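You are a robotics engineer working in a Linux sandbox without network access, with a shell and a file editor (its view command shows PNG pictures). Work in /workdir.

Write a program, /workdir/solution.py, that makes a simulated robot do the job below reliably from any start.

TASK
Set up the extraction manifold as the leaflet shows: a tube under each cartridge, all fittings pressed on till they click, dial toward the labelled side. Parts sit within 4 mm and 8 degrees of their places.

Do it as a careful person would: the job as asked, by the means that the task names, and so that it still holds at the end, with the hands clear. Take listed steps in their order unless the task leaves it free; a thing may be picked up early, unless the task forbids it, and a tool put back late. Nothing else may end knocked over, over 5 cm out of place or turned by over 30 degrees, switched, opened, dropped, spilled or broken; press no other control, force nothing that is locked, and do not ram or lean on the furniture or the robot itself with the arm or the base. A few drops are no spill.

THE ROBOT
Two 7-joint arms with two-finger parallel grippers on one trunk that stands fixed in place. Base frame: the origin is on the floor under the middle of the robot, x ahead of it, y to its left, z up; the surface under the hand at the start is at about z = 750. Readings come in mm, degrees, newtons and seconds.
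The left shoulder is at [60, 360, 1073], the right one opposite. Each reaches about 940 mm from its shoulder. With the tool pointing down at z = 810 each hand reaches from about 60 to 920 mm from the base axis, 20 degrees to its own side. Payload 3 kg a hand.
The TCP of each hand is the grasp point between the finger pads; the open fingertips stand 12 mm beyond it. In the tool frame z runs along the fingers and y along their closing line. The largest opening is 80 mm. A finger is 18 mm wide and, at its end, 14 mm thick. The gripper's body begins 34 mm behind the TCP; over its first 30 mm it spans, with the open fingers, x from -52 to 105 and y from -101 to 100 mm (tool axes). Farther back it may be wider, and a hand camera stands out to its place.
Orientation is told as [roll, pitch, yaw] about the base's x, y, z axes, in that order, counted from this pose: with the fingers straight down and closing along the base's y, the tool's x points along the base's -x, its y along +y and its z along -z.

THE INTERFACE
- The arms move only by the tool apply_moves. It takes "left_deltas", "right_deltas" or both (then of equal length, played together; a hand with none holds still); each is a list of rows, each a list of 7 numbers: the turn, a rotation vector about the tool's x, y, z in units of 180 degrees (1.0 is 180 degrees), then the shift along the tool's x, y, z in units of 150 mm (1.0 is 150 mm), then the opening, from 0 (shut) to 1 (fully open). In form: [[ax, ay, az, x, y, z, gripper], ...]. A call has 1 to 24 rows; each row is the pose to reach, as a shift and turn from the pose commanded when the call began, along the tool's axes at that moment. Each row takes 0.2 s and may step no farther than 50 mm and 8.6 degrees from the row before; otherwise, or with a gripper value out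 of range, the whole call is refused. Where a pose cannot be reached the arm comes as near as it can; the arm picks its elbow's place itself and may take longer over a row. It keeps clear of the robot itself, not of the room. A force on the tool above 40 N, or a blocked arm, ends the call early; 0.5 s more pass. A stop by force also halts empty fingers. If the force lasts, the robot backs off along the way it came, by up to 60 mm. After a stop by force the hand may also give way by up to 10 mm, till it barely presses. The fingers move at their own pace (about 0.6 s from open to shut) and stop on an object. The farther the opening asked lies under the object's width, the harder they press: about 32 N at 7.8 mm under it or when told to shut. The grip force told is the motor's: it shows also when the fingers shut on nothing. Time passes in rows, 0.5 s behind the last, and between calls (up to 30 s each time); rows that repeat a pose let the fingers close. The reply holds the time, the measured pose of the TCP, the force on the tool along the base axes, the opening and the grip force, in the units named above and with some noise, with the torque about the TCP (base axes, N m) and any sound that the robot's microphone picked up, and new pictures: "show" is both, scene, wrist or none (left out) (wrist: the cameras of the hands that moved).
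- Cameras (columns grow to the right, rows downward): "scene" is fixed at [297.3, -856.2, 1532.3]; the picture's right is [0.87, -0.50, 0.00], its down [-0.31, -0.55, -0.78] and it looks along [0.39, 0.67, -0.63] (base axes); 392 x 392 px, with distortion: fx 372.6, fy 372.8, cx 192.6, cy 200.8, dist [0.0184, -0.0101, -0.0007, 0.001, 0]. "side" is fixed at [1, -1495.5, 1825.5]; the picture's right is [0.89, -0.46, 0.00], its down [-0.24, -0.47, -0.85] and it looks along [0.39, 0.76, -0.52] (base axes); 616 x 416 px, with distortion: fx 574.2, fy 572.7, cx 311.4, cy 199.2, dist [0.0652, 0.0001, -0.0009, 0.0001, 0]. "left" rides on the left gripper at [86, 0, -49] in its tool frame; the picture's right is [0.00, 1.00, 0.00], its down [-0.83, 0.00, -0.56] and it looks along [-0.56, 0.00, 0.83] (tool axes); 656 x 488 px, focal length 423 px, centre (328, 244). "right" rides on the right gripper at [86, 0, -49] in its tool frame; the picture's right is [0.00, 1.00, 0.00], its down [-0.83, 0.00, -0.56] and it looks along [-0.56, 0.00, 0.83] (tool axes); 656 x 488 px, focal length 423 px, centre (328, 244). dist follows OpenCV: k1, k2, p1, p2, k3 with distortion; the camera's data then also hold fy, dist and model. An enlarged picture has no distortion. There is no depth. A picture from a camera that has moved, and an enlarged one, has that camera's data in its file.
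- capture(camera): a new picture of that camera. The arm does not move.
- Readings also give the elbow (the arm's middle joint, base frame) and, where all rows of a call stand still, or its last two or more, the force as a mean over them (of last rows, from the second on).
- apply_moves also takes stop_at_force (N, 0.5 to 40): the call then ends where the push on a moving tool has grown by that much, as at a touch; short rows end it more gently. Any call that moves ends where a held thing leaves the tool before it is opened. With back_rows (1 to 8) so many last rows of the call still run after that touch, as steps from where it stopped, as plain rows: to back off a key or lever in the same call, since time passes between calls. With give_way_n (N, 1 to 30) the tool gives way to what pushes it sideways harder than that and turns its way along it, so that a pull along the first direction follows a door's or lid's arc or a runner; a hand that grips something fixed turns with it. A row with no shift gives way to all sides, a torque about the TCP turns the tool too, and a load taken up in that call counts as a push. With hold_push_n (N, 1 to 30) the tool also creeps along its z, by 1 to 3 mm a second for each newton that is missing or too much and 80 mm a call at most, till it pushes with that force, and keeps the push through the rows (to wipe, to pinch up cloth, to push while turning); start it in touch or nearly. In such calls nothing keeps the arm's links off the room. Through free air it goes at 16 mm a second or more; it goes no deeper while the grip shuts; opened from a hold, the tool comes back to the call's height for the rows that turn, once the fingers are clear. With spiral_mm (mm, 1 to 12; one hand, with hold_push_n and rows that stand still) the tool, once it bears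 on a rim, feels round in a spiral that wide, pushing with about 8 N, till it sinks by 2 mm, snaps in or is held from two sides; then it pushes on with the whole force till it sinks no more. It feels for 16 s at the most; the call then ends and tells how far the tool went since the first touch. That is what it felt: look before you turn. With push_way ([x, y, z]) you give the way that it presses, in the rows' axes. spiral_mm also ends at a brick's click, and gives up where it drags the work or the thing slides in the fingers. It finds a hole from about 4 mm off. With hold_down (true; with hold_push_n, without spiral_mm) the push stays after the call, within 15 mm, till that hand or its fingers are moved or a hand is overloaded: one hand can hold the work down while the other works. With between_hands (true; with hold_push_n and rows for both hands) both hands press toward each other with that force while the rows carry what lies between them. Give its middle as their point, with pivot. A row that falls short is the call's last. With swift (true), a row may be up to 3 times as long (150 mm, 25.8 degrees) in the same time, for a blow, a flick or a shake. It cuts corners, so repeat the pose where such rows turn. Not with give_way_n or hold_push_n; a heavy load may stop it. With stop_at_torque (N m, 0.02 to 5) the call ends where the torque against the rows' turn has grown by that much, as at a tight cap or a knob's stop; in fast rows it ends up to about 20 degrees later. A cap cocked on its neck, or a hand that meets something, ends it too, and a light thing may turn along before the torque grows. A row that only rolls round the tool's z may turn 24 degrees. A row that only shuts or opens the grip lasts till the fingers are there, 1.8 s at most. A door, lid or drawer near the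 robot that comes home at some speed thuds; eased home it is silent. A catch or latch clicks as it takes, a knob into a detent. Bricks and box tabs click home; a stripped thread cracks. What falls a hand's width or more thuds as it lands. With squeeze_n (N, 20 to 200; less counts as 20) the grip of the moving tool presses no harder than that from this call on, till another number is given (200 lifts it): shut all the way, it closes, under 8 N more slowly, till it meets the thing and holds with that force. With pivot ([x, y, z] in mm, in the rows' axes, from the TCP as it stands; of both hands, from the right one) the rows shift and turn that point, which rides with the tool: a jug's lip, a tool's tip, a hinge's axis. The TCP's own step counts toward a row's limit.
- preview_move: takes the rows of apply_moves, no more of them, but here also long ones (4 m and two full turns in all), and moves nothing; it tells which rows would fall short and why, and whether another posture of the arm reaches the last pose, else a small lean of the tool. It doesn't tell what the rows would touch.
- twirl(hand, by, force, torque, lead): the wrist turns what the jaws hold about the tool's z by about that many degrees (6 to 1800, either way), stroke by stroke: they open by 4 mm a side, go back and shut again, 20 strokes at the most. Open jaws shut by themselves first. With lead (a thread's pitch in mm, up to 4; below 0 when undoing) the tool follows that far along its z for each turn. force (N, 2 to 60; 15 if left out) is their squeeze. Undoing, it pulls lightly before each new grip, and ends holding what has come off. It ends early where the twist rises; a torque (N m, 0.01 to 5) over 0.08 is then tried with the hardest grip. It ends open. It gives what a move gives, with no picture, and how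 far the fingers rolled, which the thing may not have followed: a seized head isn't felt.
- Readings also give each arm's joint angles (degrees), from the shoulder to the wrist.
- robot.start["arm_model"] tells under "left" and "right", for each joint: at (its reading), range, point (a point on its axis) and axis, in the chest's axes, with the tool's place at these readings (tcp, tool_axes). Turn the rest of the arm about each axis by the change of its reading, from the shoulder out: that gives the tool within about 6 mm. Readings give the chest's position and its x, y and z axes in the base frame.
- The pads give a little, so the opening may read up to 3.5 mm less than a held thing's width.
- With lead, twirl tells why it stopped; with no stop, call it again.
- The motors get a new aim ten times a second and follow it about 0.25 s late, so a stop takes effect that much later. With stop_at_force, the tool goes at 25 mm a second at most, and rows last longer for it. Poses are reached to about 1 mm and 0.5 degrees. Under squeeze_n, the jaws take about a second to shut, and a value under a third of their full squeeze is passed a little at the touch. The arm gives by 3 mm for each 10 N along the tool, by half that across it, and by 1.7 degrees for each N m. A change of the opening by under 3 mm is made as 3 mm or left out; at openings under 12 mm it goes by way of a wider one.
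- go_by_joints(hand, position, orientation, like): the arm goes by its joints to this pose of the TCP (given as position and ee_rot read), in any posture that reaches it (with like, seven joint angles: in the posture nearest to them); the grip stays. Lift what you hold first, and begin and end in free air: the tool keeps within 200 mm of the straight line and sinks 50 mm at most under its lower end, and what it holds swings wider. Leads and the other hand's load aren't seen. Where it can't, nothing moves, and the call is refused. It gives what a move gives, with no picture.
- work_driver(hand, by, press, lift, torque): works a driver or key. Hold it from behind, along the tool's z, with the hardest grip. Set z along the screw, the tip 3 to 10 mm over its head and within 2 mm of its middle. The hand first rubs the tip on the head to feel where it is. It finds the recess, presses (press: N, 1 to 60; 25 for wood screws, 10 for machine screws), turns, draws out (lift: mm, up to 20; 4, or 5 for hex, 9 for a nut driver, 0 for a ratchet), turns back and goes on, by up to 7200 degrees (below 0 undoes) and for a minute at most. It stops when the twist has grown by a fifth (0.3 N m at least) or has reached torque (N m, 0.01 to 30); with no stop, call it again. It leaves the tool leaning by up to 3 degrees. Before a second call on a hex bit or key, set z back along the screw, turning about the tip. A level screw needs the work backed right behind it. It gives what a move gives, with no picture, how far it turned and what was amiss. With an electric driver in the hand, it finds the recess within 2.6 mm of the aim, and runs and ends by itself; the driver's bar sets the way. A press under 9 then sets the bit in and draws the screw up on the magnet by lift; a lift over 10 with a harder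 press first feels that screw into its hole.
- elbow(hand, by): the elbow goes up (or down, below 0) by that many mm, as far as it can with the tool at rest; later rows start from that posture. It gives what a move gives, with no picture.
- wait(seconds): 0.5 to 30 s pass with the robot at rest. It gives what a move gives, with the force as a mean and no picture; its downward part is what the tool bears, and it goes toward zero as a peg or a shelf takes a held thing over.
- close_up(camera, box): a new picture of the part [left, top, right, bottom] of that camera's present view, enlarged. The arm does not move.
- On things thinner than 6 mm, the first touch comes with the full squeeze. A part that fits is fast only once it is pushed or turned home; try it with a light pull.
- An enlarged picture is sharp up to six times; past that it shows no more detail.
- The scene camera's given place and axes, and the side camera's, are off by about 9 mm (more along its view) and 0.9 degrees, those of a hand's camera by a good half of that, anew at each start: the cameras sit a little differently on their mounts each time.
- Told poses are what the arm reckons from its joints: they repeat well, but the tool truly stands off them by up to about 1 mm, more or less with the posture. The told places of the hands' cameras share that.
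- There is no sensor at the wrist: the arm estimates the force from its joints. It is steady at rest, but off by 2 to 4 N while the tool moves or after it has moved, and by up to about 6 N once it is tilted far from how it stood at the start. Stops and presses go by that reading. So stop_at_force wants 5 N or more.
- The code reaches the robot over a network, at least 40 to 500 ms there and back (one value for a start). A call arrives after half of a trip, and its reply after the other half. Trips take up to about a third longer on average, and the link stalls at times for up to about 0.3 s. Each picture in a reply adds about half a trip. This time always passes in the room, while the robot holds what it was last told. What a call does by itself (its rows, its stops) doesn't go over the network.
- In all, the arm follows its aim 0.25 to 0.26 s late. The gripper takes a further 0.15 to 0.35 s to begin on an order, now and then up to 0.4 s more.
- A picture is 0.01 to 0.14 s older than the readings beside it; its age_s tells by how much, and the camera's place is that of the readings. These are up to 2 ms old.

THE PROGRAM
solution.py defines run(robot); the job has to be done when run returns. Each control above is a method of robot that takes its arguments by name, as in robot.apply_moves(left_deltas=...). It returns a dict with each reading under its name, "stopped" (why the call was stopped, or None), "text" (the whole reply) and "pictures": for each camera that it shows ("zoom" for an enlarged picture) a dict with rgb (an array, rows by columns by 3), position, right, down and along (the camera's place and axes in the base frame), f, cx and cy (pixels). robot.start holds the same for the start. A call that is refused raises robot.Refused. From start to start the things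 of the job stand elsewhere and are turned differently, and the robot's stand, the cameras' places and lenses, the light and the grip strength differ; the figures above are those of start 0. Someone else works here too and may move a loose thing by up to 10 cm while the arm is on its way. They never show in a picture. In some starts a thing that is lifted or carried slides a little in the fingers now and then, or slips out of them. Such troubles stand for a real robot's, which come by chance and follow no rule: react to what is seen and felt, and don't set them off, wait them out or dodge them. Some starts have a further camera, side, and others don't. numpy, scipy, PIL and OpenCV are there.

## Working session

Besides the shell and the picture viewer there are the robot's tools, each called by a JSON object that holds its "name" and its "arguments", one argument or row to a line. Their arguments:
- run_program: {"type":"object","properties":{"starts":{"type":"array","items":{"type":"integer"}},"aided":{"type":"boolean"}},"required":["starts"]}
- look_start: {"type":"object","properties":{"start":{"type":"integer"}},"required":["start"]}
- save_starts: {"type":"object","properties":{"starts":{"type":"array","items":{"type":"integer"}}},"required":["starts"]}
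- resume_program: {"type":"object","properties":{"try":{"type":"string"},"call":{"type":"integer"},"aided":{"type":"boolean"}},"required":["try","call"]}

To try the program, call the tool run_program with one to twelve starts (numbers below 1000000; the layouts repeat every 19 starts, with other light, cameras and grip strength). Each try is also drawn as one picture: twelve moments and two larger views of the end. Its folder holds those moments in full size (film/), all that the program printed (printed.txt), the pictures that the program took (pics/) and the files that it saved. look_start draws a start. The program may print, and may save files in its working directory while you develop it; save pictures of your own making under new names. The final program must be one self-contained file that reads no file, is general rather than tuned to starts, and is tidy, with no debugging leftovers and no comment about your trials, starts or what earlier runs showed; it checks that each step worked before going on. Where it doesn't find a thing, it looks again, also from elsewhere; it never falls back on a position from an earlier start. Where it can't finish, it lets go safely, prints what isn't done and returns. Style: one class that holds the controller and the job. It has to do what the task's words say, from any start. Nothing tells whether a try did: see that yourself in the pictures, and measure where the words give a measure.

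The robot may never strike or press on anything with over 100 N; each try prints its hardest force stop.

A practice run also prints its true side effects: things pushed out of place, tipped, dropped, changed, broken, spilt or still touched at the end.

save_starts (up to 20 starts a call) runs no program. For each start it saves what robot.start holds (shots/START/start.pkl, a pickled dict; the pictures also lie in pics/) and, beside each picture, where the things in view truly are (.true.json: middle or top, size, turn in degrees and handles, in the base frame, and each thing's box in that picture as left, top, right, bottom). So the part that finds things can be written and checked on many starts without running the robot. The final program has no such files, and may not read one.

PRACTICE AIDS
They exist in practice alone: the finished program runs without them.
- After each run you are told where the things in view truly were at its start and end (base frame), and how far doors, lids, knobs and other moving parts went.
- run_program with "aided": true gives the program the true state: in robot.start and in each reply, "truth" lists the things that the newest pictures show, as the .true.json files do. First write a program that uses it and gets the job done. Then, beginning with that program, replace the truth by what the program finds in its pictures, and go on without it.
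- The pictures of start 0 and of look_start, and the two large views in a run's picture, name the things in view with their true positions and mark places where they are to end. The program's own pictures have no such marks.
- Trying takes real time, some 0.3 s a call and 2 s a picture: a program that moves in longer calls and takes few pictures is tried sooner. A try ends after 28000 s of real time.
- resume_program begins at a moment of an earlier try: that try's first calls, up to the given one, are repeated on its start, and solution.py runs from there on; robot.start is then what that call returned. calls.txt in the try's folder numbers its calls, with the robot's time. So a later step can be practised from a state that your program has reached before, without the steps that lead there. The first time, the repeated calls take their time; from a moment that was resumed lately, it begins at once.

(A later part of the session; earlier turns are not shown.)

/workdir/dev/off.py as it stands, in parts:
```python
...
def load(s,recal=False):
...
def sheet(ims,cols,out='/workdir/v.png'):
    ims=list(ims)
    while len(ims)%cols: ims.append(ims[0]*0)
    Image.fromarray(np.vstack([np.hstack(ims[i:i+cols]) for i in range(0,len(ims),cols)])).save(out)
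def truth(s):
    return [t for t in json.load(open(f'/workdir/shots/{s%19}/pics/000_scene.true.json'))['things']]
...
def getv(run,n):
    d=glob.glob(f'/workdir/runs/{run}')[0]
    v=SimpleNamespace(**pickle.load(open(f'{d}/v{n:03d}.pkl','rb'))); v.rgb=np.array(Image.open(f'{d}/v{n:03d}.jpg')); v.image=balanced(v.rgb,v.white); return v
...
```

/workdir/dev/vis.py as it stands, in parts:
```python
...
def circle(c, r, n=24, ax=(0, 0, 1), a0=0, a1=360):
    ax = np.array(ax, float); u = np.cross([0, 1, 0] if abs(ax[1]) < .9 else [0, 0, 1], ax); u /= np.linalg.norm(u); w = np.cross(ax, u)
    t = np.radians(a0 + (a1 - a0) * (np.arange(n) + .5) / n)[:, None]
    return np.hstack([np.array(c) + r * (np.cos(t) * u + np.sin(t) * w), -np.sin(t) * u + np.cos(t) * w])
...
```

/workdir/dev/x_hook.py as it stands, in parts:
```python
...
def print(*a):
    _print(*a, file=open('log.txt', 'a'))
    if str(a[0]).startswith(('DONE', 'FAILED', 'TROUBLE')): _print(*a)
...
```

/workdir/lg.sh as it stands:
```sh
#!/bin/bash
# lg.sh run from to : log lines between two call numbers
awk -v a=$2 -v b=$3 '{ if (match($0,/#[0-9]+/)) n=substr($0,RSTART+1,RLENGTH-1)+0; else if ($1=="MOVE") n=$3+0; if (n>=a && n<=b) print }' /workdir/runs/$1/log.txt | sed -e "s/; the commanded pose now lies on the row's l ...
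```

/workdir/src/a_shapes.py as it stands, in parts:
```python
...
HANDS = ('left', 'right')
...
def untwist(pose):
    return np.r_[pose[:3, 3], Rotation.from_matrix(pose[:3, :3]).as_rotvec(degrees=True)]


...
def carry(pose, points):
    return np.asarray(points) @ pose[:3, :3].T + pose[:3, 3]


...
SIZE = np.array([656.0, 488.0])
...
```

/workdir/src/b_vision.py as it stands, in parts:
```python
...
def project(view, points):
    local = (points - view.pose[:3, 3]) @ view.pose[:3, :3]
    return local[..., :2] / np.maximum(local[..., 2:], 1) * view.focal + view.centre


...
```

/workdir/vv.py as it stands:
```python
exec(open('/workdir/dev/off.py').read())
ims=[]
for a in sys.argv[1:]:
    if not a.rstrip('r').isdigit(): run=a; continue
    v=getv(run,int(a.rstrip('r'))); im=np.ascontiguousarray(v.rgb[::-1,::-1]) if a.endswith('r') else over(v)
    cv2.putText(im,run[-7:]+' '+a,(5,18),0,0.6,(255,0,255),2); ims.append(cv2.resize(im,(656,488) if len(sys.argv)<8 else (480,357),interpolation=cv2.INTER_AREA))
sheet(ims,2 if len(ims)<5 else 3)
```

```bash
cd /workdir; export OMP_NUM_THREADS=1 OPENBLAS_NUM_THREADS=1; cat > t73.py <<'E'
exec(open('/workdir/dev/off.py').read())
ims=[]
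for run,n0,n in (('019_start107',159,168),('019_start100',None,71),('019_start102',None,58),('019_start114',None,127)):
    if n0 is None:
        n0=max(k for k in range(n) if os.path.exists(f'runs/{run}/v{k:03d}.pkl') and any(f['kind']=='tank' for f in getv(run,k).fits))
    tank=getv(run,n0).fits[-1]['pose']; v=getv(run,n); car=v.fits[-1]['pose']
    S=4; im=cv2.resize(v.rgb,None,fx=S,fy=S,interpolation=cv2.INTER_CUBIC)
    im=np.clip((im.astype(float)-90)*2.0+40,0,255).astype(np.uint8)
    def line(P,col):
        for u in project(v,P): cv2.circle(im,tuple(np.round((u+.5)*S-.5).astype(int).tolist()),1,col,-1)
    ys=np.arange(-105,106,7.)
    for x,col in ((-47.5,(255,0,0)),(-42.5,(255,0,255))): line(carry(tank,np.c_[ys*0+x,ys,ys*0+122]),col)
    xs=np.arange(-47,47,4.)
    for y,col in ((105,(255,0,0)),(100,(255,0,255)),(-105,(255,0,0)),(-100,(255,0,255))): line(carry(tank,np.c_[xs,xs*0+y,xs*0+122]),col)
    for z in (0,11.2): line(carry(car,np.c_[ys*0-39.5,ys,ys*0+z]),(0,255,255))
    im=im[::-1,::-1]; u=(SIZE-project(v,carry(tank,(-45,0,122))))*S
    a=im[int(u[1])-190:int(u[1])+110]
    ims.append(np.hstack([a[:,:700],a[:,-700:]]))
sheet(ims,1)
E
python t73.py
```

```text
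(no output)
```

View /workdir/v.png

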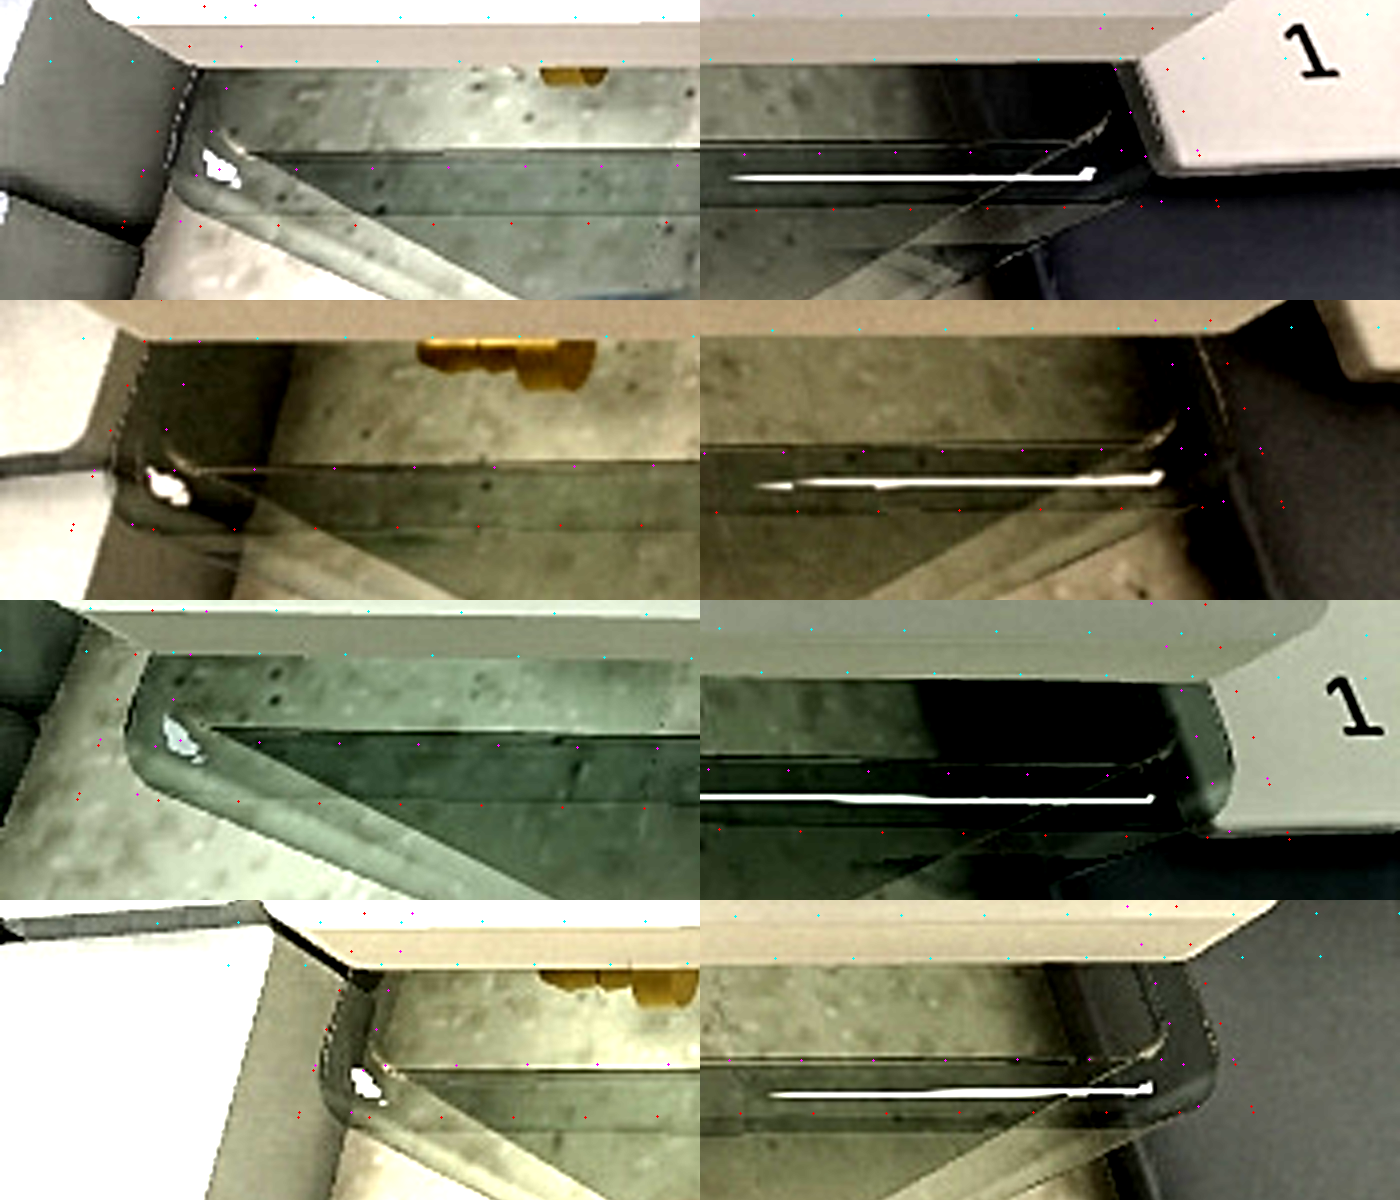

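```bash
cd /workdir; export OMP_NUM_THREADS=1 OPENBLAS_NUM_THREADS=1; python - <<'E'
exec(open('/workdir/dev/off.py').read())
for s in range(19):
    print(s,[(x['size'],x['foot_top_z'][1]) for x in truth(s) if any(k in x['name'] for k in('tank','carrier','lid'))])
for d in sorted(glob.glob('runs/019*')):
    f=sorted(glob.glob(d+'/state*'))[0]; c,st=pickle.load(open(f,'rb'))
    js=sorted(glob.glob(d+'/pics/*.json'))
    print(d[-3:],[untwist(st['mount'][h]) for h in HANDS],len(js))
E
ls runs/019_start107/pics | head; cat runs/019_start107/pics/$(ls runs/019_start107/pics | grep json | head -1)
```

```text
0 [([232.0, 96.0, 122.0], 872.0), ([194.0, 79.0, 102.0], 856.0), ([216.0, 101.0, 42.0], 796.0)]
1 [([232.0, 96.0, 122.0], 872.0), ([194.0, 79.0, 102.0], 856.0), ([216.0, 101.0, 42.0], 796.0)]
2 [([232.0, 96.0, 122.0], 872.0), ([194.0, 79.0, 102.0], 856.0), ([216.0, 101.0, 42.0], 796.0)]
3 [([232.0, 96.0, 122.0], 872.0), ([194.0, 79.0, 102.0], 856.0), ([216.0, 101.0, 42.0], 796.0)]
4 [([232.0, 96.0, 122.0], 872.0), ([194.0, 79.0, 102.0], 856.0), ([216.0, 101.0, 42.0], 796.0)]
5 [([232.0, 96.0, 122.0], 872.0), ([194.0, 79.0, 102.0], 856.0), ([216.0, 101.0, 42.0], 796.0)]
6 [([232.0, 96.0, 122.0], 872.0), ([194.0, 79.0, 102.0], 856.0), ([216.0, 101.0, 42.0], 796.0)]
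7 [([232.0, 96.0, 122.0], 872.0), ([194.0, 79.0, 102.0], 856.0), ([216.0, 101.0, 42.0], 796.0)]
8 [([232.0, 96.0, 122.0], 872.0), ([194.0, 79.0, 102.0], 856.0), ([216.0, 101.0, 42.0], 796.0)]
9 [([232.0, 96.0, 122.0], 872.0), ([194.0, 79.0, 102.0], 856.0), ([216.0, 101.0, 42.0], 796.0)]
10 [([232.0, 96.0, 122.0], 872.0), ([194.0, 79.0, 102.0], 856.0), ([216.0, 101.0, 42.0], 796.0)]
11 [([232.0, 96.0, 122.0], 872.0), ([194.0, 79.0, 102.0], 856.0), ([216.0, 101.0, 42.0], 796.0)]
12 [([232.0, 96.0, 122.0], 872.0), ([194.0, 79.0, 102.0], 856.0), ([216.0, 101.0, 42.0], 796.0)]
13 [([232.0, 96.0, 122.0], 872.0), ([194.0, 79.0, 102.0], 856.0), ([216.0, 101.0, 42.0], 796.0)]
14 [([232.0, 96.0, 122.0], 872.0), ([194.0, 79.0, 102.0], 856.0), ([216.0, 101.0, 42.0], 796.0)]
15 [([232.0, 96.0, 122.0], 872.0), ([194.0, 79.0, 102.0], 856.0), ([216.0, 101.0, 42.0], 796.0)]
16 [([232.0, 96.0, 122.0], 872.0), ([194.0, 79.0, 102.0], 856.0), ([216.0, 101.0, 42.0], 796.0)]
17 [([232.0, 96.0, 122.0], 872.0), ([194.0, 79.0, 102.0], 856.0), ([216.0, 101.0, 42.0], 796.0)]
18 [([232.0, 96.0, 122.0], 872.0), ([194.0, 79.0, 102.0], 856.0), ([216.0, 101.0, 42.0], 796.0)]
100 [array([-2.29, -0.81,  7.37, -0.39,  0.03, -0.01]), array([-0.41, -1.42,  6.11, -0.1 , -0.2 ,  0.2 ])] 168
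101 [array([-0.71, -2.97, -3.39,  0.23,  0.16, -0.27]), array([-3.55,  2.91,  8.09,  0.21, -0.19,  0.12])] 143
102 [array([ 3.57, -4.71, -9.2 ,  0.19, -0.35,  0.03]), array([-0.99,  3.96,  6.45,  0.26,  0.07, -0.7 ])] 170
103 [array([ 3.21, -1.02,  4.04, -0.45,  0.52, -0.13]), array([-0.91, -2.55, -0.68, -0.13,  0.23, -0.32])] 170
104 [array([ 3.97, -3.07, -6.35,  0.05, -0.01,  0.13]), array([-1.41, -8.65, -2.11, -0.38,  0.64,  0.28])] 176
105 [array([ 0.18, -2.36,  0.24,  0.23,  0.2 , -0.35]), array([-2.47,  3.4 , -7.88, -0.63,  0.06, -0.47])] 195
106 [array([ 4.01, -3.81, -3.93, -0.43, -0.21, -0.15]), array([-3.84,  5.52,  0.61, -0.47, -0.4 ,  0.14])] 117
107 [array([-3.34, -0.96,  1.52, -0.  , -0.18,  0.31]), array([-3.14,  2.18, -2.57,  0.23,  0.02,  0.18])] 83
108 [array([-0.68,  2.54, -2.4 , -0.19,  0.43,  0.17]), array([ 2.08,  1.71,  3.18,  0.27,  0.23, -0.05])] 167
109 [array([-0.65, -0.28, 12.03, -0.33, -0.01,  0.17]), array([-1.18,  5.52, -1.1 , -0.09, -0.25, -0.05])] 217
114 [array([-2.46, -2.42,  4.71, -0.18, -0.88, -0.26]), array([  4.43,   3.01, -11.02,   0.45,   0.54,   0.45])] 214
115 [array([ 0.49,  0.68, -2.31, -0.19,  0.32, -0.25]), array([-4.05, -2.38, 11.  ,  0.54,  0.34,  0.16])] 131
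000_left.json
000_left.png
000_right.json
000_right.png
000_scene.json
000_scene.png
000_side.json
000_side.png
002_left.json
002_left.png
{"position": [455.8, 371.3, 1110.0], "right": [0.0014, 1.0, 0.0016], "down": [0.8264, -0.002, 0.5632], "along": [0.5632, 0.0005, -0.8263], "f": 422.9, "cx": 328.0, "cy": 244.0, "age_s": 0.045}
```

```bash
cd /workdir; W=190 ./lg.sh 019_start104 405 442 | tail -42; echo; W=190 ./lg.sh 019_start109 640 717 | grep -v ' sw '
```

```text
 #407 t662 r n3 p[ 563.3 -115.6 818.3] F[-1.3 -0.4 0.1] o22.4 g0 
 #408 t664 r n5 {F10} p[ 563.8 -115.1 793.4] F[-2.8 1. 0.2] o22.4 g0 
 #409 t665 r n1 p[ 563.8 -115.1 793.4] F[-2.8 0.9 0.2] o10.8 g40 
 #410 t670 r n23 sw p[ 665.7 -324.3 947.8] F[0. 1.1 1.4] o10.8 g40 
 fit v411 stopcock 0.82 d[-0.2 0.2 0.5] r[ 0.3 0.2 -0.3]
 fit v411 lid 0.62 d[-0. 0.8 0.2] r[ 0. -0. -0.1]
 #412 t672 r n2 p[ 665.9 -324.3 932.5] F[-0.2 -1.4 0.7] o10.8 g41 
 fit v413 stopcock 0.83 d[ 0.1 -0. -0.1] r[-0. -0.1 0.3]
 fit v413 lid 0.59 d[-0.2 0.5 0.3] r[ 0. -0. -0.]
 #414 t677 r n24 {F24} p[ 666.5 -325.5 921. ] F[-1.4 -0.6 0.6] o10.8 g40 stopped in row 20: FORCE {'heard': 'snap'}
 #415 t678 r n1 p[ 666.5 -325.3 920.7] F[-1.6 -0.1 1.9] o21.8 g0 
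 #416 t680 r n4 p[ 665.4 -325.6 965.4] F[-0.2 1.1 0.1] o21.8 g0 
 fit v417 stopcock 0.74 d[ 0.1 -0.1 0.1] r[ 0.2 -0.6 1.2]
MOVE call 417 t680 step 11: cartridge 3 right 45/0>75/-0 to rack [-88. 84.5 2.5] cost 4.1 [ 21.8 -37.7 0. ]
 #418 t685 r n14 sw p[630.9 11.9 870.6] F[-0.6 0.7 -0.4] o25.7 g0 
 fit v419 cartridge 0.87 d[-0.5 -0.6 -0. ] r[ 0.2 0. -0.1]
 #420 t687 r n3 p[631.2 10.4 835.5] F[ 0.2 0.7 -1.9] o25.7 g0 
 #421 t689 r n5 {F10} p[631.3 10.6 810.3] F[-0.1 0.6 -1.4] o25.7 g0 
 #422 t690 r n1 p[631.3 10.8 810.2] F[-0.1 0.5 -1.4] o14.3 g40 
 #423 t693 r n11 sw p[474.5 -29.1 825.9] F[-0.5 0.7 -0.2] o14.3 g40 
 fit v424 cartridge 0.80 d[-0.2 0.3 0. ] r[0.2 0.1 0. ]
 #425 t695 r n4 {F6} p[475.6 -28.8 809.5] F[-0.7 1.1 -0.3] o14.3 g40 
 #426 t698 r n9 {F6} p[496.4 -66.6 808.7] F[ 0.4 1.3 -0.4] o14.3 g40 
 #427 t698 r n1 p[494.1 -62.8 808.7] F[-2.2 1.4 -1.3] o14.3 g40 
 #428 t700 r n4 p[494. -63.2 853.8] F[-0.8 1.4 -0.4] o14.3 g40 
 #429 t703 r n10 sw p[505. 9. 955.7] F[-2.5 -0.4 0.1] o14.3 g40 
MOVE call 430 t703 step 11: cartridge 3 right -0/16>45/0 to rack [ 68. 126. 4.] cost 1.3 
 #431 t706 r n10 sw p[631.7 11.9 885.4] F[-0.2 1.2 1.7] o14.3 g40 
 fit v432 cartridge 0.74 d[ 0.3 -0.1 -0.1] r[ 0. -0.2 -0. ]
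 fit v432 rack 0.44 d[-0.8 -0.2 -0.1] r[-0. 0. -0.]
 #433 t709 r n5 p[631. 11.5 843.7] F[-1.9 1.1 0.3] o14.3 g40 
 fit v434 cartridge 0.73 d[-0.2 0.2 0. ] r[0.1 0.1 0. ]
 fit v434 rack 0.46 d[-0.4 -0.3 -0. ] r[0. 0. 0.]
 #435 t710 r n3 p[630.4 11.7 835.4] F[ 0.1 1.8 -1. ] o14.3 g40 
 #436 t712 r n5 {F12} p[630.8 11.5 813.2] F[0.4 2.1 1.3] o14.3 g40 
 #437 t713 r n1 p[630.6 11.6 810.1] F[-1.7 1.3 0. ] o14.3 g40 
 #438 t715 r n1 p[630.6 11.7 809.5] F[-0.9 0.8 -1.1] o25.4 g0 
 #439 t716 r n4 p[630.8 11.5 854.8] F[-0.5 2. 0.5] o25.4 g0 
 fit v440 cartridge 0.07 d[ 0.1 -0.1 0. ] r[ 0. 0. -0.]
TROUBLE step 11 call 440 the cartridge is not where it should be
 #441 t721 r n18 sw p[ 330.6 -518.5 1103.3] F[-0.1 0.9 -1.2] o25.4 g0 
 #442 t723 l n7 sw p[ 430.7 116. 1135. ] F[0.2 0.6 1.1] o80.0 g0 {'heard': 'thud'}

 #640 t1263 r n1 p[ 737.6 -144.9 972.6] F[-0.2 1.7 1.5] o25.7 g0 
 #641 t1264 r n4 p[ 737.4 -145.1 1017.4] F[0.4 4.2 0.5] o25.7 g0 
 fit v642 cartridge 0.86 d[0.7 0. 0.1] r[-0. 0.1 -0.3]
MOVE call 642 t1264 step 16: cartridge 5 left -30/-0>-60/-0 to rack [-26.3 264.1 2.4] cost 2.1 [-21.8 -37.8 0. ]
 fit v645 cartridge 0.88 d[-0.4 0.4 -0. ] r[0. 0.1 0. ]
 #646 t1276 l n3 p[730. 202.9 835.5] F[-0.2 -0.6 -0.1] o25.2 g0 
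 #647 t1278 l n5 {F10} p[730.3 203. 811.2] F[-1. -1. 0.] o25.2 g0 
 #648 t1280 l n1 p[730. 203.1 810.4] F[-1.3 -1. 0. ] o14.4 g39 
 fit v650 cartridge 0.76 d[-0.2 -0.4 1.3] r[-0.3 0.1 0. ]
 #651 t1285 l n4 {F6} p[635.6 298.4 808.8] F[ 0.6 -0.8 -1. ] o14.4 g39 
 #652 t1288 l n9 {F6} p[614. 260.5 808.3] F[-0.3 -0.3 -0.9] o14.4 g39 
 #653 t1289 l n1 p[616.1 263.9 808.5] F[-0.8 -0.8 0.1] o14.4 g39 
 #654 t1291 l n4 p[615.9 264.2 852.9] F[ 0.1 -0.9 -0.9] o14.4 g39 
MOVE call 656 t1294 step 16: cartridge 5 left -0/16>-45/0 to rack [68. 42. 4.] cost 0.5 
 fit v658 cartridge 0.77 d[ 0.2 0.2 -0.2] r[ 0.1 -0.1 -0.1]
 fit v658 rack 0.40 d[-0.1 0.3 -0. ] r[-0. 0. 0.]
 #659 t1302 l n5 p[730.7 76.8 843.5] F[ 0.9 -0.5 -0.7] o14.4 g38 
 fit v660 cartridge 0.77 d[-0.3 -0.1 -0. ] r[-0. 0.2 0. ]
 fit v660 rack 0.44 d[ 0.1 0.1 -0. ] r[-0. 0. 0.]
 #661 t1304 l n3 p[730.9 77. 836. ] F[ 0. -0.5 -1.2] o14.4 g39 
 #662 t1306 l n5 {F12} p[730.3 76.9 812.6] F[ 1. 0.2 -0.2] o14.4 g39 
 #663 t1307 l n1 p[730.5 76.8 810.3] F[-0.2 -1.2 1.8] o14.4 g39 
 #664 t1308 l n1 p[730.3 76.9 809.1] F[ 0. -1. -0.6] o25.2 g0 
 #665 t1310 l n4 p[730.8 76.8 854.3] F[ 0.7 -0.5 -1.2] o25.2 g0 
 fit v666 cartridge 0.04 d[-0. -0. -0.] r[-0. -0. -0.]
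TROUBLE step 16 call 666 the cartridge is not where it should be
 #681 t1334 r go_by n0 p[ 330. -519.3 1100.5] F[0.5 1.5 1.5] o79.9 g0 
 #682 t1335 r n1 p[ 330.7 -520.7 1100.5] F[0.2 1.9 1.9] o79.9 g0 
 found {'tube': 5, 'cartridge': 5, 'stopcock': 5, 'plug': 1, 'gauge': 1, 'rack': 1, 'tank': 1, 'lid': 1, 'carrier': 1}
MOVE call 682 t1335 step 16: cartridge 4 left 76/-0>-104/0 to rack [-66.7 7.3 7.2] cost 1.8 
 fit v684 cartridge 0.79 d[0.1 0.7 0.6] r[-0.6 0.1 0.1]
 #685 t1343 l n3 p[604.6 228.5 789.9] F[ 0.5 -0.6 0.4] o25.9 g0 
 #686 t1345 l n5 {F10} p[605. 228.1 765.9] F[ 0.1 -1.3 0.1] o25.9 g0 
 #687 t1346 l n1 p[605. 228.3 766. ] F[ 0.8 -1.7 0. ] o13.9 g39 
 fit v689 cartridge 0.79 d[0.1 0. 0.4] r[ 0.1 -0. -0.2]
 #690 t1354 l n4 {F8} p[583.8 -6.5 765.4] F[ 0. -1.4 1.6] o13.9 g39 
 #691 t1355 l n1 p[583.6 -6.1 764. ] F[-0.3 -0.5 -0.2] o25.0 g0 
 #692 t1357 l n4 p[583.1 -6.7 809.4] F[ 0.2 -0.5 -0.8] o25.0 g0 
 fit v693 cartridge 0.80 d[0.5 1.3 0.7] r[ 0.7 -0.2 -0.1]
MOVE call 693 t1357 step 16: cartridge 4 left -104/51>-30/-37 to rack [68. 42. 4.] cost 0.9 
 #695 t1362 l go_by n0 p[570.1 -58.5 930.7] F[ 0.9 -3.5 -0.8] o25.0 g0 
 #696 t1364 l n5 p[571.2 -58.9 808.3] F[ 0.6 -1.7 0.4] o25.0 g0 
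 fit v697 cartridge 0.70 d[-0.2 -0.2 -0.5] r[-0.4 0.1 0.1]
 #698 t1366 l n3 p[577.1 -33.5 784.7] F[-0.8 -2.7 -0.8] o25.0 g0 
 #699 t1369 l n5 {F10} p[581.7 -13.8 769.3] F[-0.7 -3.1 -1.2] o25.0 g0 
 #700 t1370 l n1 p[581.6 -13.5 769.1] F[-0.9 -3.3 -1. ] o14.2 g39 
 #702 t1376 l go_by n0 p[722.5 81.5 928.8] F[-0.4 -1. 0. ] o13.9 g40 
 #703 t1377 l n2 p[722.6 82.4 888.4] F[0.2 0.2 0.3] o13.9 g39 
 fit v704 cartridge 0.71 d[-0.5 -0.5 -0.3] r[-0.4 0.6 0.7]
 fit v704 rack 0.41 d[-1.5 -0.1 -0.1] r[-0. 0. 0.]
 #705 t1380 l n5 p[720. 82.1 846.2] F[-0.2 -0.1 0. ] o13.9 g39 
 fit v706 cartridge 0.72 d[-0.2 0.3 0.7] r[ 0.2 -0.3 -0.4]
 fit v706 rack 0.41 d[-0.4 0.4 -0.1] r[-0. 0. -0.]
 #707 t1382 l n3 p[722. 81.2 838.1] F[ 1. -1. -0.3] o13.9 g39 
 #708 t1384 l n5 {F12} p[721.9 81.7 815.5] F[ 0. -0.8 -0.2] o13.9 g39 
 #709 t1385 l n1 p[721.8 82.1 812.8] F[ 0.5 -0.7 2.3] o13.9 g39 
 #710 t1387 l n1 p[721.9 82. 811.7] F[ 1. -0.3 0.2] o25.0 g0 
 #711 t1388 l n4 p[722.2 82.6 856.2] F[-0.1 -0.5 -0.9] o25.0 g0 
 fit v712 cartridge 0.89 d[-0.1 -0. -0.2] r[-0.1 -0.2 -0. ]
MOVE call 712 t1388 step 16: cartridge 5 right 77/3r10>60/-16 to stopcock 5 [ 0. 0. 29.] cost 1.0 
 fit v715 cartridge 0.10 d[ 0. -0. -0.] r[ 0. -0. 0.1]
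TROUBLE step 16 call 715 the cartridge is not where it should be
```

```bash
cd /workdir; export OMP_NUM_THREADS=1 OPENBLAS_NUM_THREADS=1; python vv.py 019_start104 434 440 019_start109 660 666; W=190 ./lg.sh 019_start104 442 470 | grep -v ' sw p' | head; grep -n heard runs/019_start109/log.txt | grep -v snap | cut -c1-150; grep -n 'thud' runs/019*/log.txt | grep -v TEXT | cut -c1-150
```

```text
 #455 t739 l go_by n0 p[ 330.4 480. 1099.8] F[ 0.7 0.2 -0.6] o80.0 g0 
 #456 t740 l n1 p[ 330.5 479.9 1099.8] F[ 0.8 0.1 -0.5] o80.0 g0 
 found {'tube': 5, 'cartridge': 4, 'stopcock': 5, 'plug': 1, 'gauge': 1, 'rack': 1, 'tank': 1, 'lid': 1, 'carrier': 1}
MOVE call 456 t740 step 11: stopcock 5 left -138/51>-34/-39 to rack [0. 0. 5.] cost 1.1 
 #459 t749 l go_by n0 p[ 460.6 -109.5 803.6] F[ 0.5 -2.8 -0.2] o22.4 g0 
 #460 t750 l n1 p[ 460.5 -109.3 803.6] F[ 0.6 -2.9 -0.2] o22.4 g0 
 fit v461 stopcock 0.77 d[-1.6 -1.6 -0. ] r[0.3 0.4 1.2]
 #462 t752 l n3 p[480.7 -93.2 781.1] F[ 0.4 -3.5 1.9] o22.4 g0 
 #463 t754 l n5 {F10} p[494.3 -80.8 766.4] F[ 0.9 -4.1 0.1] o22.4 g0 
 #464 t755 l n1 p[494.2 -80.8 766.5] F[ 1. -4. 0.7] o10.7 g40 
740:   #667 t1315 l apply n18 {'swift': True} p[ 330.5  479.8 1101.7] F[ 0.4 -0.5 -0.2] o25.2 g0  {'heard': 'thud, thud'}
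741:TEXT ['heard: thud, thud']
runs/019_start104/log.txt:484:   #442 t723 l apply n7 {'swift': True} p[ 430.7  116.  1135. ] F[0.2 0.6 1.1] o80.0 g0  {'heard': 'thud'}
runs/019_start109/log.txt:740:   #667 t1315 l apply n18 {'swift': True} p[ 330.5  479.8 1101.7] F[ 0.4 -0.5 -0.2] o25.2 g0  {'heard': 'thud, thud'}
```

View /workdir/v.png

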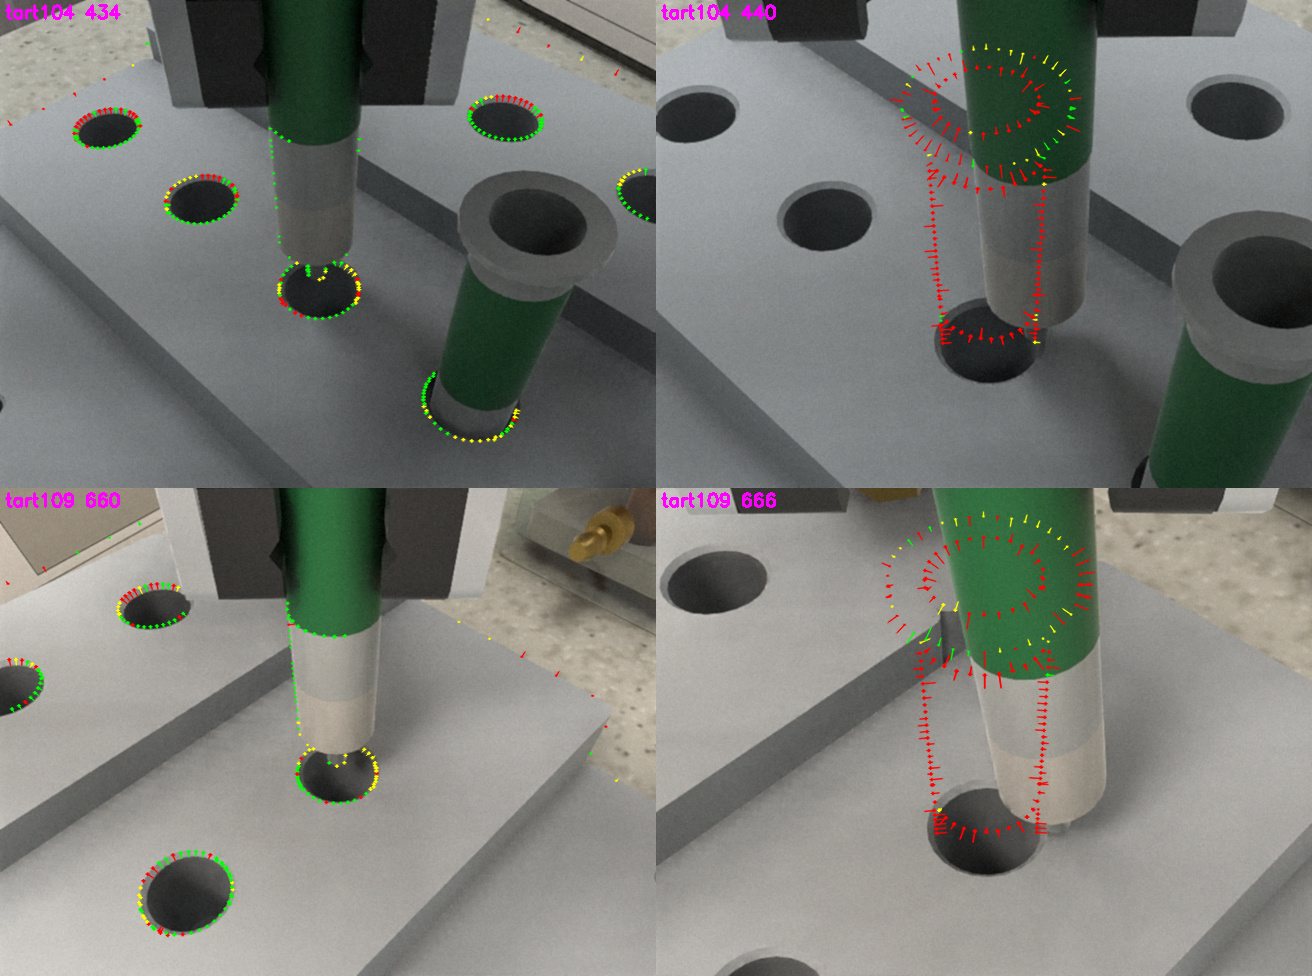

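```bash
cd /workdir; export OMP_NUM_THREADS=1 OPENBLAS_NUM_THREADS=1; cat > t74.py <<'E'
import glob,re,json,sys
for d in sorted(glob.glob('runs/017*')+glob.glob('runs/019*')):
    L=open(d+'/log.txt').read().split('\n')
    for i,l in enumerate(L):
        if l.startswith('MOVE') and ': cartridge ' in l and 'to rack [68' in re.sub(r'\[ +','[',l):
            seg=[]
            for m in L[i+1:]:
                if m.startswith(('MOVE','TROUBLE')): break
                seg.append(m)
            rel=[j for j,m in enumerate(seg) if ' g0' in m and j>0 and any('fit' in x and 'rack' in x for x in seg[:j])]
            if not rel: continue
            j=rel[0]; sh=lambda m:re.sub(' +',' ',m[m.index('p['):m.index(' g')])
            print(d[5:].replace('start',''),l.split()[9],sh(seg[j-1]),'>',sh(seg[j]),re.sub(' +',' ',seg[j+2][6:]))
E
python t74.py
```

```text
017_7 -160/52>-15/-39 p[669.2 -20.8 830.8] F[ 2.9 -0.7 -0.3] o13.9 > p[669.2 -20.8 830.8] F[ 3.4 -1.2 -1.4] o24.9 v394 cartridge 0.81 d[ 1.7 -0.4 0.5] r[-0.6 0.8 -0.1]
017_7 139/52>-90/-35 p[679.2 -13.3 813.4] F[-0.9 0.7 2.5] o14.1 > p[679.4 -13.5 812.3] F[-0.5 -0.2 -0.8] o25.1 v429 cartridge 0.89 d[ 0.4 0.3 -0.4] r[-0.1 0.1 -0. ]
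019_100 -104/52>-90/-36 p[580.7 132.6 813.8] F[ 0.2 -1. 3.1] o14.0 > p[580.6 132.5 813.8] F[-0.6 -1.1 2.3] o25.0 v564 cartridge 0.76 d[-0.3 -1.7 0.2] r[ 0. 0. -0.]
019_101 -108/51>-90/-36 p[580.5 34.6 813.6] F[0.7 0.2 2.9] o14.2 > p[580.4 34.8 812.6] F[0.5 0.1 0.4] o25.1 v448 cartridge 0.85 d[-0.8 0.2 -0.2] r[0.1 0.1 0. ]
019_101 -105/52>-90/-35 p[579.7 36.1 814.1] F[2.1 0.8 2.6] o14.2 > p[579.7 36. 814. ] F[1.5 1.2 2.4] o25.1 v500 cartridge 0.85 d[-1.8 0.2 -0.3] r[-0.1 -0. 0. ]
019_102 138/51>-90/-36 p[677.9 -15.4 814.1] F[-0.4 1.5 2.2] o14.1 > p[677.8 -15.4 812.8] F[-0.1 1.8 -0.3] o25.2 v465 cartridge 0.85 d[-0.4 0. 0. ] r[0.1 0. 0. ]
019_104 -0/16>45/0 p[630.6 11.6 810.1] F[-1.7 1.3 0. ] o14.3 > p[630.6 11.7 809.5] F[-0.9 0.8 -1.1] o25.4 v440 cartridge 0.07 d[ 0.1 -0.1 0. ] r[ 0. 0. -0.]
019_104 -159/51>-90/-36 p[630.6 19.8 814.4] F[0.1 2.2 2. ] o14.0 > p[630.6 19.7 813.2] F[0.8 2.3 0.6] o25.1 v609 cartridge 0.86 d[-1. -0.5 0.1] r[-0.1 -0.1 0. ]
019_105 0/16>90/-0 p[629.8 60.3 810.7] F[-0.4 -1. 3.8] o14.4 > p[629.8 60.3 810.6] F[-0.5 -0.9 3.3] o25.2 v517 cartridge 0.88 d[0.4 0.3 0.1] r[-0.1 0.2 0. ]
019_105 -178/51>-90/-35 p[629.9 -14.6 813.8] F[1.1 0.7 1.1] o13.9 > p[629.6 -14.6 812.7] F[ 0.9 1.4 -0.7] o25.0 v661 cartridge 0.80 d[-0.2 0.1 0.1] r[ 0. -0. 0.]
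019_105 -83/51>30/-36 p[622.2 -27.9 813.6] F[-0.6 0. 2.9] o13.9 > p[622.2 -27.8 813.7] F[-0.9 0. 3.1] o25.0 v697 cartridge 0.88 d[-0.4 0.5 0.1] r[ 0. 0. -0.]
019_109 -0/16>-45/0 p[730.5 76.8 810.3] F[-0.2 -1.2 1.8] o14.4 > p[730.3 76.9 809.1] F[ 0. -1. -0.6] o25.2 v666 cartridge 0.04 d[-0. -0. -0.] r[-0. -0. -0.]
019_109 -104/51>-30/-37 p[721.8 82.1 812.8] F[ 0.5 -0.7 2.3] o13.9 > p[721.9 82. 811.7] F[ 1. -0.3 0.2] o25.0 v712 cartridge 0.89 d[-0.1 -0. -0.2] r[-0.1 -0.2 -0. ]
019_114 125/51>0/-35 p[723.5 24.5 815.8] F[ 0.4 -1.7 0.8] o14.1 > p[723.2 24.4 813.4] F[ 0.8 -1.7 -0.9] o25.1 v710 cartridge 0.87 d[ 1.2 -0.8 0.5] r[ 0.2 0.2 -0. ]
```

```bash
cd /workdir; W=190 ./lg.sh 019_start114 168 240 | grep -v ' sw p.*g0' ; echo; W=190 ./lg.sh 019_start114 705 760 | grep -v ' sw p.*g0'
```

```text
 #168 t270 r go_by n0 p[ 329.6 -519.9 1099.6] F[-0.3 -0.8 -0.7] o25.9 g0 
 #169 t271 r n1 p[ 330.4 -520.2 1100.7] F[-0.9 -1.9 -1.2] o25.9 g0 
 #171 t276 l go_by n0 p[793.3 116.5 905.2] F[-0.3 0.6 0.3] o25.6 g0 
 #172 t277 l n1 p[793.7 117.8 905. ] F[1.4 0.2 0.6] o25.6 g0 
 fit v173 tube 0.77 d[-0. -0.1 0.1] r[ 0.2 -0.2 -0.1]
 #174 t279 l n3 p[795.7 112.5 870.6] F[0.3 0.2 0.4] o25.6 g0 
 #175 t281 l n5 {F10} p[797.2 110.6 845.9] F[ 1.2 -0.4 3.3] o25.6 g0 
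 #176 t282 l n1 p[797.3 110.7 845.9] F[1.3 0. 3.5] o15.3 g30 
 #177 t283 l n10 sw p[797.4 109.1 961.6] F[-0.7 -0.1 1. ] o0.0 g23 stopped in row 5: the held thing left the tool 
TROUBLE step 3 call 177 the left arm was stopped on its way: stopped in row 5: the held thing left the tool; the commanded
 #178 t284 l n1 p[797.4 109.1 961.2] F[ 0.8 -0.9 1.5] o0.0 g24 
 #179 t288 l n18 sw p[ 330.3 480.2 1100.6] F[1.2 1. 2.2] o0.0 g23 
 #193 t305 r go_by n0 p[ 329.5 -519.8 1100. ] F[-0.4 -0.9 -1.4] o80.0 g0 
 #194 t306 r n1 p[ 330.7 -520.3 1100.3] F[-0.3 -1.1 -1.8] o80.0 g0 
 found {'tube': 5, 'cartridge': 5, 'stopcock': 5, 'plug': 1, 'gauge': 1, 'rack': 1, 'tank': 1, 'lid': 1, 'carrier': 1}
MOVE call 194 t306 step 3: tube 3 left -60/-8>-60/-8 to rack [134.3 84. 4. ] cost 1.3 
 fit v196 tube 0.76 d[-0.3 -0.7 0.2] r[ 0.6 -0.2 -0.9]
 #197 t314 l n3 p[795.8 112. 870.3] F[1. 0.1 3.3] o25.9 g0 
 #198 t316 l n5 {F10} p[797.7 109.2 845.3] F[-0.4 -0.4 2.9] o25.9 g0 
 #199 t318 l n1 p[797.7 109.3 845.4] F[-0.2 -0.3 2.8] o15.1 g30 
 #200 t320 l n9 sw p[797.8 68.3 929.7] F[0.2 0.2 2.6] o15.1 g30 
 fit v201 tube 0.83 d[ 0.6 -0.5 0.4] r[-0.4 -0.4 -0.4]
 fit v201 rack 0.59 d[-0.4 -0.6 0. ] r[-0. 0. -0.]
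 #202 t322 l n5 p[796.7 67.1 889.2] F[0.2 0.4 3.5] o15.1 g30 
 fit v203 tube 0.79 d[ 0.8 -0.2 0.2] r[-0.2 -0.4 -0.8]
 fit v203 rack 0.58 d[-0.3 -0.7 0. ] r[ 0. 0. -0.]
 #204 t323 l n3 p[797.1 68. 880.1] F[0. 1. 2.6] o15.1 g30 
 #205 t325 l n7 {F12} p[797.9 67.7 847.1] F[0.8 2.2 2.3] o15.1 g30 
 #206 t326 l n1 p[797.8 67.8 845.7] F[2.2 1.2 4.5] o15.1 g30 
 #207 t327 l n1 p[798.1 67.7 845.7] F[1.2 2.1 4. ] o15.1 g30 
 #208 t328 l n1 p[797.6 67.8 844.8] F[2.6 0.7 0.1] o26.1 g0 
 #209 t329 l n4 p[797.5 67.7 889.9] F[-1.3 1.8 1.7] o26.1 g0 
 fit v210 tube 0.78 d[-0.2 -0.2 0.1] r[ 0.2 -0.1 -0. ]
MOVE call 210 t329 step 3: tube 3 right 45/-25>-79/-25 to carrier [ 0. 25. 4.] cost 3.7 
 fit v213 tube 0.77 d[1. 0. 0.3] r[-0.3 0.8 0.8]
 #214 t340 r n3 p[791.7 61.1 875.9] F[-1.2 -3.5 -2.3] o26.1 g0 
 #215 t342 r n5 {F10} p[799.6 68.6 853. ] F[-2.4 -3.8 -1.2] o26.1 g0 
 #216 t344 r n1 p[799.7 68.6 853.1] F[-2.1 -3.9 -0.9] o14.8 g30 
 #217 t346 r n7 sw p[ 799.2 69.1 1018.7] F[-0.8 -1.9 -2.3] o14.8 g30 
 #218 t349 r go_by n0 p[ 747.3 -181.2 1018.2] F[ 1.5 -0.8 -2. ] o14.8 g30 
 #219 t350 r n3 p[ 747. -179.8 936.9] F[ 2.7 0.9 -1.3] o14.8 g30 
 fit v220 tube 0.77 d[-0.7 -0.4 0.5] r[-0.4 0.4 0.8]
 #221 t352 r n2 p[ 746.5 -179.8 922.5] F[ 3.2 -0.6 -1.5] o14.8 g30 
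 fit v222 tube 0.78 d[0.4 0.1 0.4] r[-0.1 -0.3 -0.5]
 #223 t353 r n3 p[ 747.1 -180.9 914.6] F[ 1.9 -0.4 -0.2] o14.8 g30 
 #224 t356 r n10 {F12} p[ 747.2 -180.6 868. ] F[2.5 0.2 0. ] o14.8 g30 stopped in row 10: FORCE 
 #225 t357 r n2 p[ 747.2 -180.6 867.8] F[-1.5 -1.4 10.6] o15.0 g30 
 #226 t359 r n4 p[ 746.8 -181.5 926.7] F[ 0.7 0.3 -2.1] o14.8 g30 
TROUBLE step 3 call 226 the tube does not go in
 #227 t360 r n1 p[ 746.8 -181.5 927. ] F[ 0.5 0.8 -1.9] o14.8 g30 
 #228 t361 r n4 sw p[ 747.1 -181.5 1011.8] F[ 0.3 2.1 -0.8] o14.8 g30 
 #229 t365 r go_by n0 p[ 798.2 27. 1011.2] F[-1.4 -2.5 -1.9] o14.8 g30 
 #230 t367 r n3 p[797.6 26.4 937.6] F[-1.4 -3.1 -1. ] o14.8 g30 
 fit v231 tube 0.84 d[-0. 0.7 -2.2] r[-0.1 0.2 -0.3]
 fit v231 rack 0.50 d[ 0.8 -0.5 0. ] r[ 0. 0. -0.]
 #232 t368 r n4 p[798.6 25.4 897.4] F[-1.6 -2. -2.2] o14.8 g30 
 fit v233 tube 0.81 d[-0. 0.4 -0.5] r[ 0.1 0. -0.2]
 fit v233 rack 0.51 d[ 0.7 -0.8 -0. ] r[ 0. 0. -0.]
 #234 t370 r n3 p[798.4 25.5 891.1] F[-1.8 -2. -1.8] o14.8 g30 
 #235 t372 r n7 {F12} p[798. 25.5 857. ] F[ 0.6 -1.5 -1.4] o14.8 g30 
 #236 t373 r n1 p[798.2 25.9 855.5] F[-0.8 -2.3 2.2] o14.8 g30 
 #237 t374 r n1 p[798.2 25.8 855.4] F[-0.9 -2.7 -1.4] o25.8 g0 
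 #238 t376 r n4 p[798.1 25.6 898.1] F[-0.6 -1.8 -3.8] o25.8 g0 
 fit v239 tube 0.76 d[ 0.3 -0.2 0.1] r[0.2 0.4 0. ]

 #705 t1109 r n3 p[723.1 24.5 839.6] F[ 1.4 -2.2 -1.6] o14.1 g30 
 #706 t1111 r n5 {F12} p[723.4 24.3 818.2] F[ 0.5 -1.4 -1.3] o14.1 g30 
 #707 t1112 r n1 p[723.5 24.5 815.8] F[ 0.4 -1.7 0.8] o14.1 g30 
 #708 t1113 r n1 p[723.2 24.4 813.4] F[ 0.8 -1.7 -0.9] o25.1 g0 
 #709 t1114 r n4 p[723. 24.4 858.9] F[ 2.7 -1.6 -1. ] o25.1 g0 
 fit v710 cartridge 0.87 d[ 1.2 -0.8 0.5] r[ 0.2 0.2 -0. ]
MOVE call 710 t1114 step 15: cartridge 4 right 15/0>85/0 to stopcock 5 [ 0. 0. 29.] cost 0.1 
 fit v712 cartridge 0.87 d[-0.4 0.2 -0. ] r[ 0.1 -0.1 -0.3]
 #713 t1119 r n3 p[731.5 23.7 835.3] F[-0.6 -1.3 -1. ] o25.1 g0 
 #714 t1121 r n5 {F10} p[732.2 24.4 811.6] F[-0.3 -1.3 -2.4] o25.1 g0 
 #715 t1122 r n1 p[732.2 24.5 811.6] F[-0.6 -1.3 -2.2] o14.4 g30 
 #716 t1127 r n21 sw p[ 748.2 -175.9 994.7] F[ 0.5 -1.3 -0.5] o14.4 g30 
 fit v717 cartridge 0.75 d[0.1 0.7 0.7] r[ 0.6 -0.1 -0.1]
 fit v717 stopcock 0.01 d[ 0. -0. -0.] r[-0. 0. 0.]
TROUBLE step 15 call 717 the stopcock is not where it was
 #718 t1128 r n1 p[ 748.2 -175.8 994.9] F[ 0.5 -1.1 -0.7] o14.4 g30 
 #719 t1132 r n17 sw p[731.3 25.9 884.1] F[ 0.2 0. -2.9] o14.4 g30 
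 fit v720 cartridge 0.76 d[0.2 0.3 0.1] r[0.1 0. 0.1]
 fit v720 rack 0.51 d[ 0.7 0. -0. ] r[-0. -0. -0.]
 #721 t1134 r n5 p[731.4 25.6 844.2] F[-0.2 -0.3 -1.5] o14.4 g30 
 fit v722 cartridge 0.80 d[-0.1 -0.2 -0.1] r[-0.1 0. -0.1]
 fit v722 rack 0.52 d[ 0.7 -0.1 0. ] r[-0. -0. 0.]
 #723 t1136 r n3 p[731.6 25.4 836. ] F[ 0.8 -1.1 -1.3] o14.4 g30 
 #724 t1138 r n5 {F12} p[731.7 25. 812.8] F[ 0.6 -0.9 -1.6] o14.4 g30 
 #725 t1138 r n1 p[731.6 25. 811.5] F[ 1.1 -2. 1.5] o14.4 g30 
 #726 t1140 r n1 p[731.1 25. 809.9] F[ 0.2 -0.4 -1.5] o25.3 g0 
 #727 t1141 r n4 p[731.3 24.9 854.9] F[-0.4 -1.1 -1.7] o25.3 g0 
 fit v728 cartridge 0.84 d[ 1.3 -0.7 -0.2] r[ 0.9 1. -0.3]
 #730 t1146 r go_by n0 p[ 330.1 -519.5 1099.8] F[-0.5 -1.9 -0.8] o25.3 g0 
 #731 t1147 r n1 p[ 329.8 -520.3 1099.5] F[-0.5 -1.5 -1.3] o25.3 g0 
 found {'tube': 5, 'cartridge': 5, 'stopcock': 5, 'plug': 1, 'gauge': 1, 'rack': 1, 'tank': 1, 'lid': 1, 'carrier': 1}
MOVE call 744 t1163 step 15: cartridge 4 right 16/1>-80/-0 to stopcock 5 [ 0. 0. 29.] cost 0.4 
 fit v746 cartridge 0.85 d[-0.8 -0.1 0.1] r[ 0.9 0.8 -1.6]
 #747 t1171 r n3 p[734.9 23.1 836.3] F[-1.1 -0.8 -1.3] o25.9 g0 
 #748 t1173 r n5 {F10} p[734.4 22.8 810.9] F[-2.2 -1.5 -0.2] o25.9 g0 
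 #749 t1174 r n1 p[734.4 22.9 810.8] F[-1.9 -1.1 0.3] o14.4 g30 
 #750 t1179 r n20 sw p[ 749.3 -175.8 994.5] F[ 0.6 -1.8 -0.2] o14.4 g30 
 fit v751 cartridge 0.67 d[0.1 0.3 0.3] r[ 0.3 -0.1 -0. ]
 fit v751 stopcock 0.07 d[ 0.5 -0.2 0. ] r[-0. 0. 7.6]
TROUBLE step 15 call 751 the stopcock is not where it was
FAILED step 15 KeyboardInterrupt('too many') 
```

```bash
cd /workdir; export OMP_NUM_THREADS=1 OPENBLAS_NUM_THREADS=1; W=190 ./lg.sh 019_start114 660 700 | grep -E 'MOVE|go_by|fit' ; python vv.py 019_start114 717 751 222 $(W=190 ./lg.sh 019_start114 660 690 | grep fit | head -1 | awk '{print substr($2,2)}')
```

```text
 fit v661 plug 0.69 d[-0.1 0.2 -0.3] r[ 0.3 -0.1 0.2]
 fit v661 lid 0.69 d[0.6 0.1 0.3] r[ 0. -0. 0.1]
 fit v665 plug 0.81 d[ 1.2 -0. 0.2] r[ 0. 0.1 -0. ]
MOVE call 665 t1045 step 13: cartridge 1 right 135/0>71/0 to stopcock 2 [ 0. 0. 29.] cost 0.2 
 fit v667 cartridge 0.85 d[ 1.2 -0.5 -0. ] r[ 0.1 -0.1 0. ]
 fit v672 cartridge 0.85 d[-0.3 -0. -0.2] r[ 0. 0.2 -0.1]
 fit v672 stopcock 0.69 d[ 0.3 -1.1 -0. ] r[-0. 0. 0.2]
 fit v674 cartridge 0.83 d[ 0.3 0.1 -0.1] r[ 0.2 -0.1 0.2]
 fit v674 stopcock 0.77 d[ 0.2 -1.3 0. ] r[ 0. -0. -0.4]
 fit v678 cartridge 0.81 d[ 0.4 -0.7 0. ] r[0.2 0.2 0.1]
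MOVE call 678 t1066 step 14: cartridge 2 right 75/-8>71/-8 to stopcock 1 [ 0. 0. 29.] cost 0.4 
 fit v680 cartridge 0.90 d[ 1.4 -0.7 0.1] r[ 0.1 0.1 -0. ]
 fit v685 cartridge 0.81 d[0. 0.3 0.6] r[ 0.3 -0.1 -0.1]
 fit v685 stopcock 0.75 d[-0.1 1.6 0.1] r[ 0. -0. -0.5]
 fit v687 cartridge 0.89 d[ 0. -0.1 -0.3] r[-0.1 -0. 0.1]
 fit v687 stopcock 0.72 d[-0.2 1.3 0.1] r[-0. 0. 0.1]
 fit v691 cartridge 0.86 d[ 0.8 -0.7 0.2] r[-0.3 0.5 -3.1]
MOVE call 691 t1089 step 15: cartridge 4 right 125/51>0/-35 to rack [68. 42. 4.] cost 1.2 
 #693 t1093 r go_by n0 p[ 549.5 -170.6 1032.9] F[ 4.2 -0.8 -2.2] o25.3 g0 
 fit v695 cartridge 0.79 d[-1.2 -0.7 0. ] r[-0. -0. 0.2]
 #700 t1105 r go_by n0 p[721.9 25.2 888.5] F[ 1. -1.9 -2. ] o14.1 g30 
```

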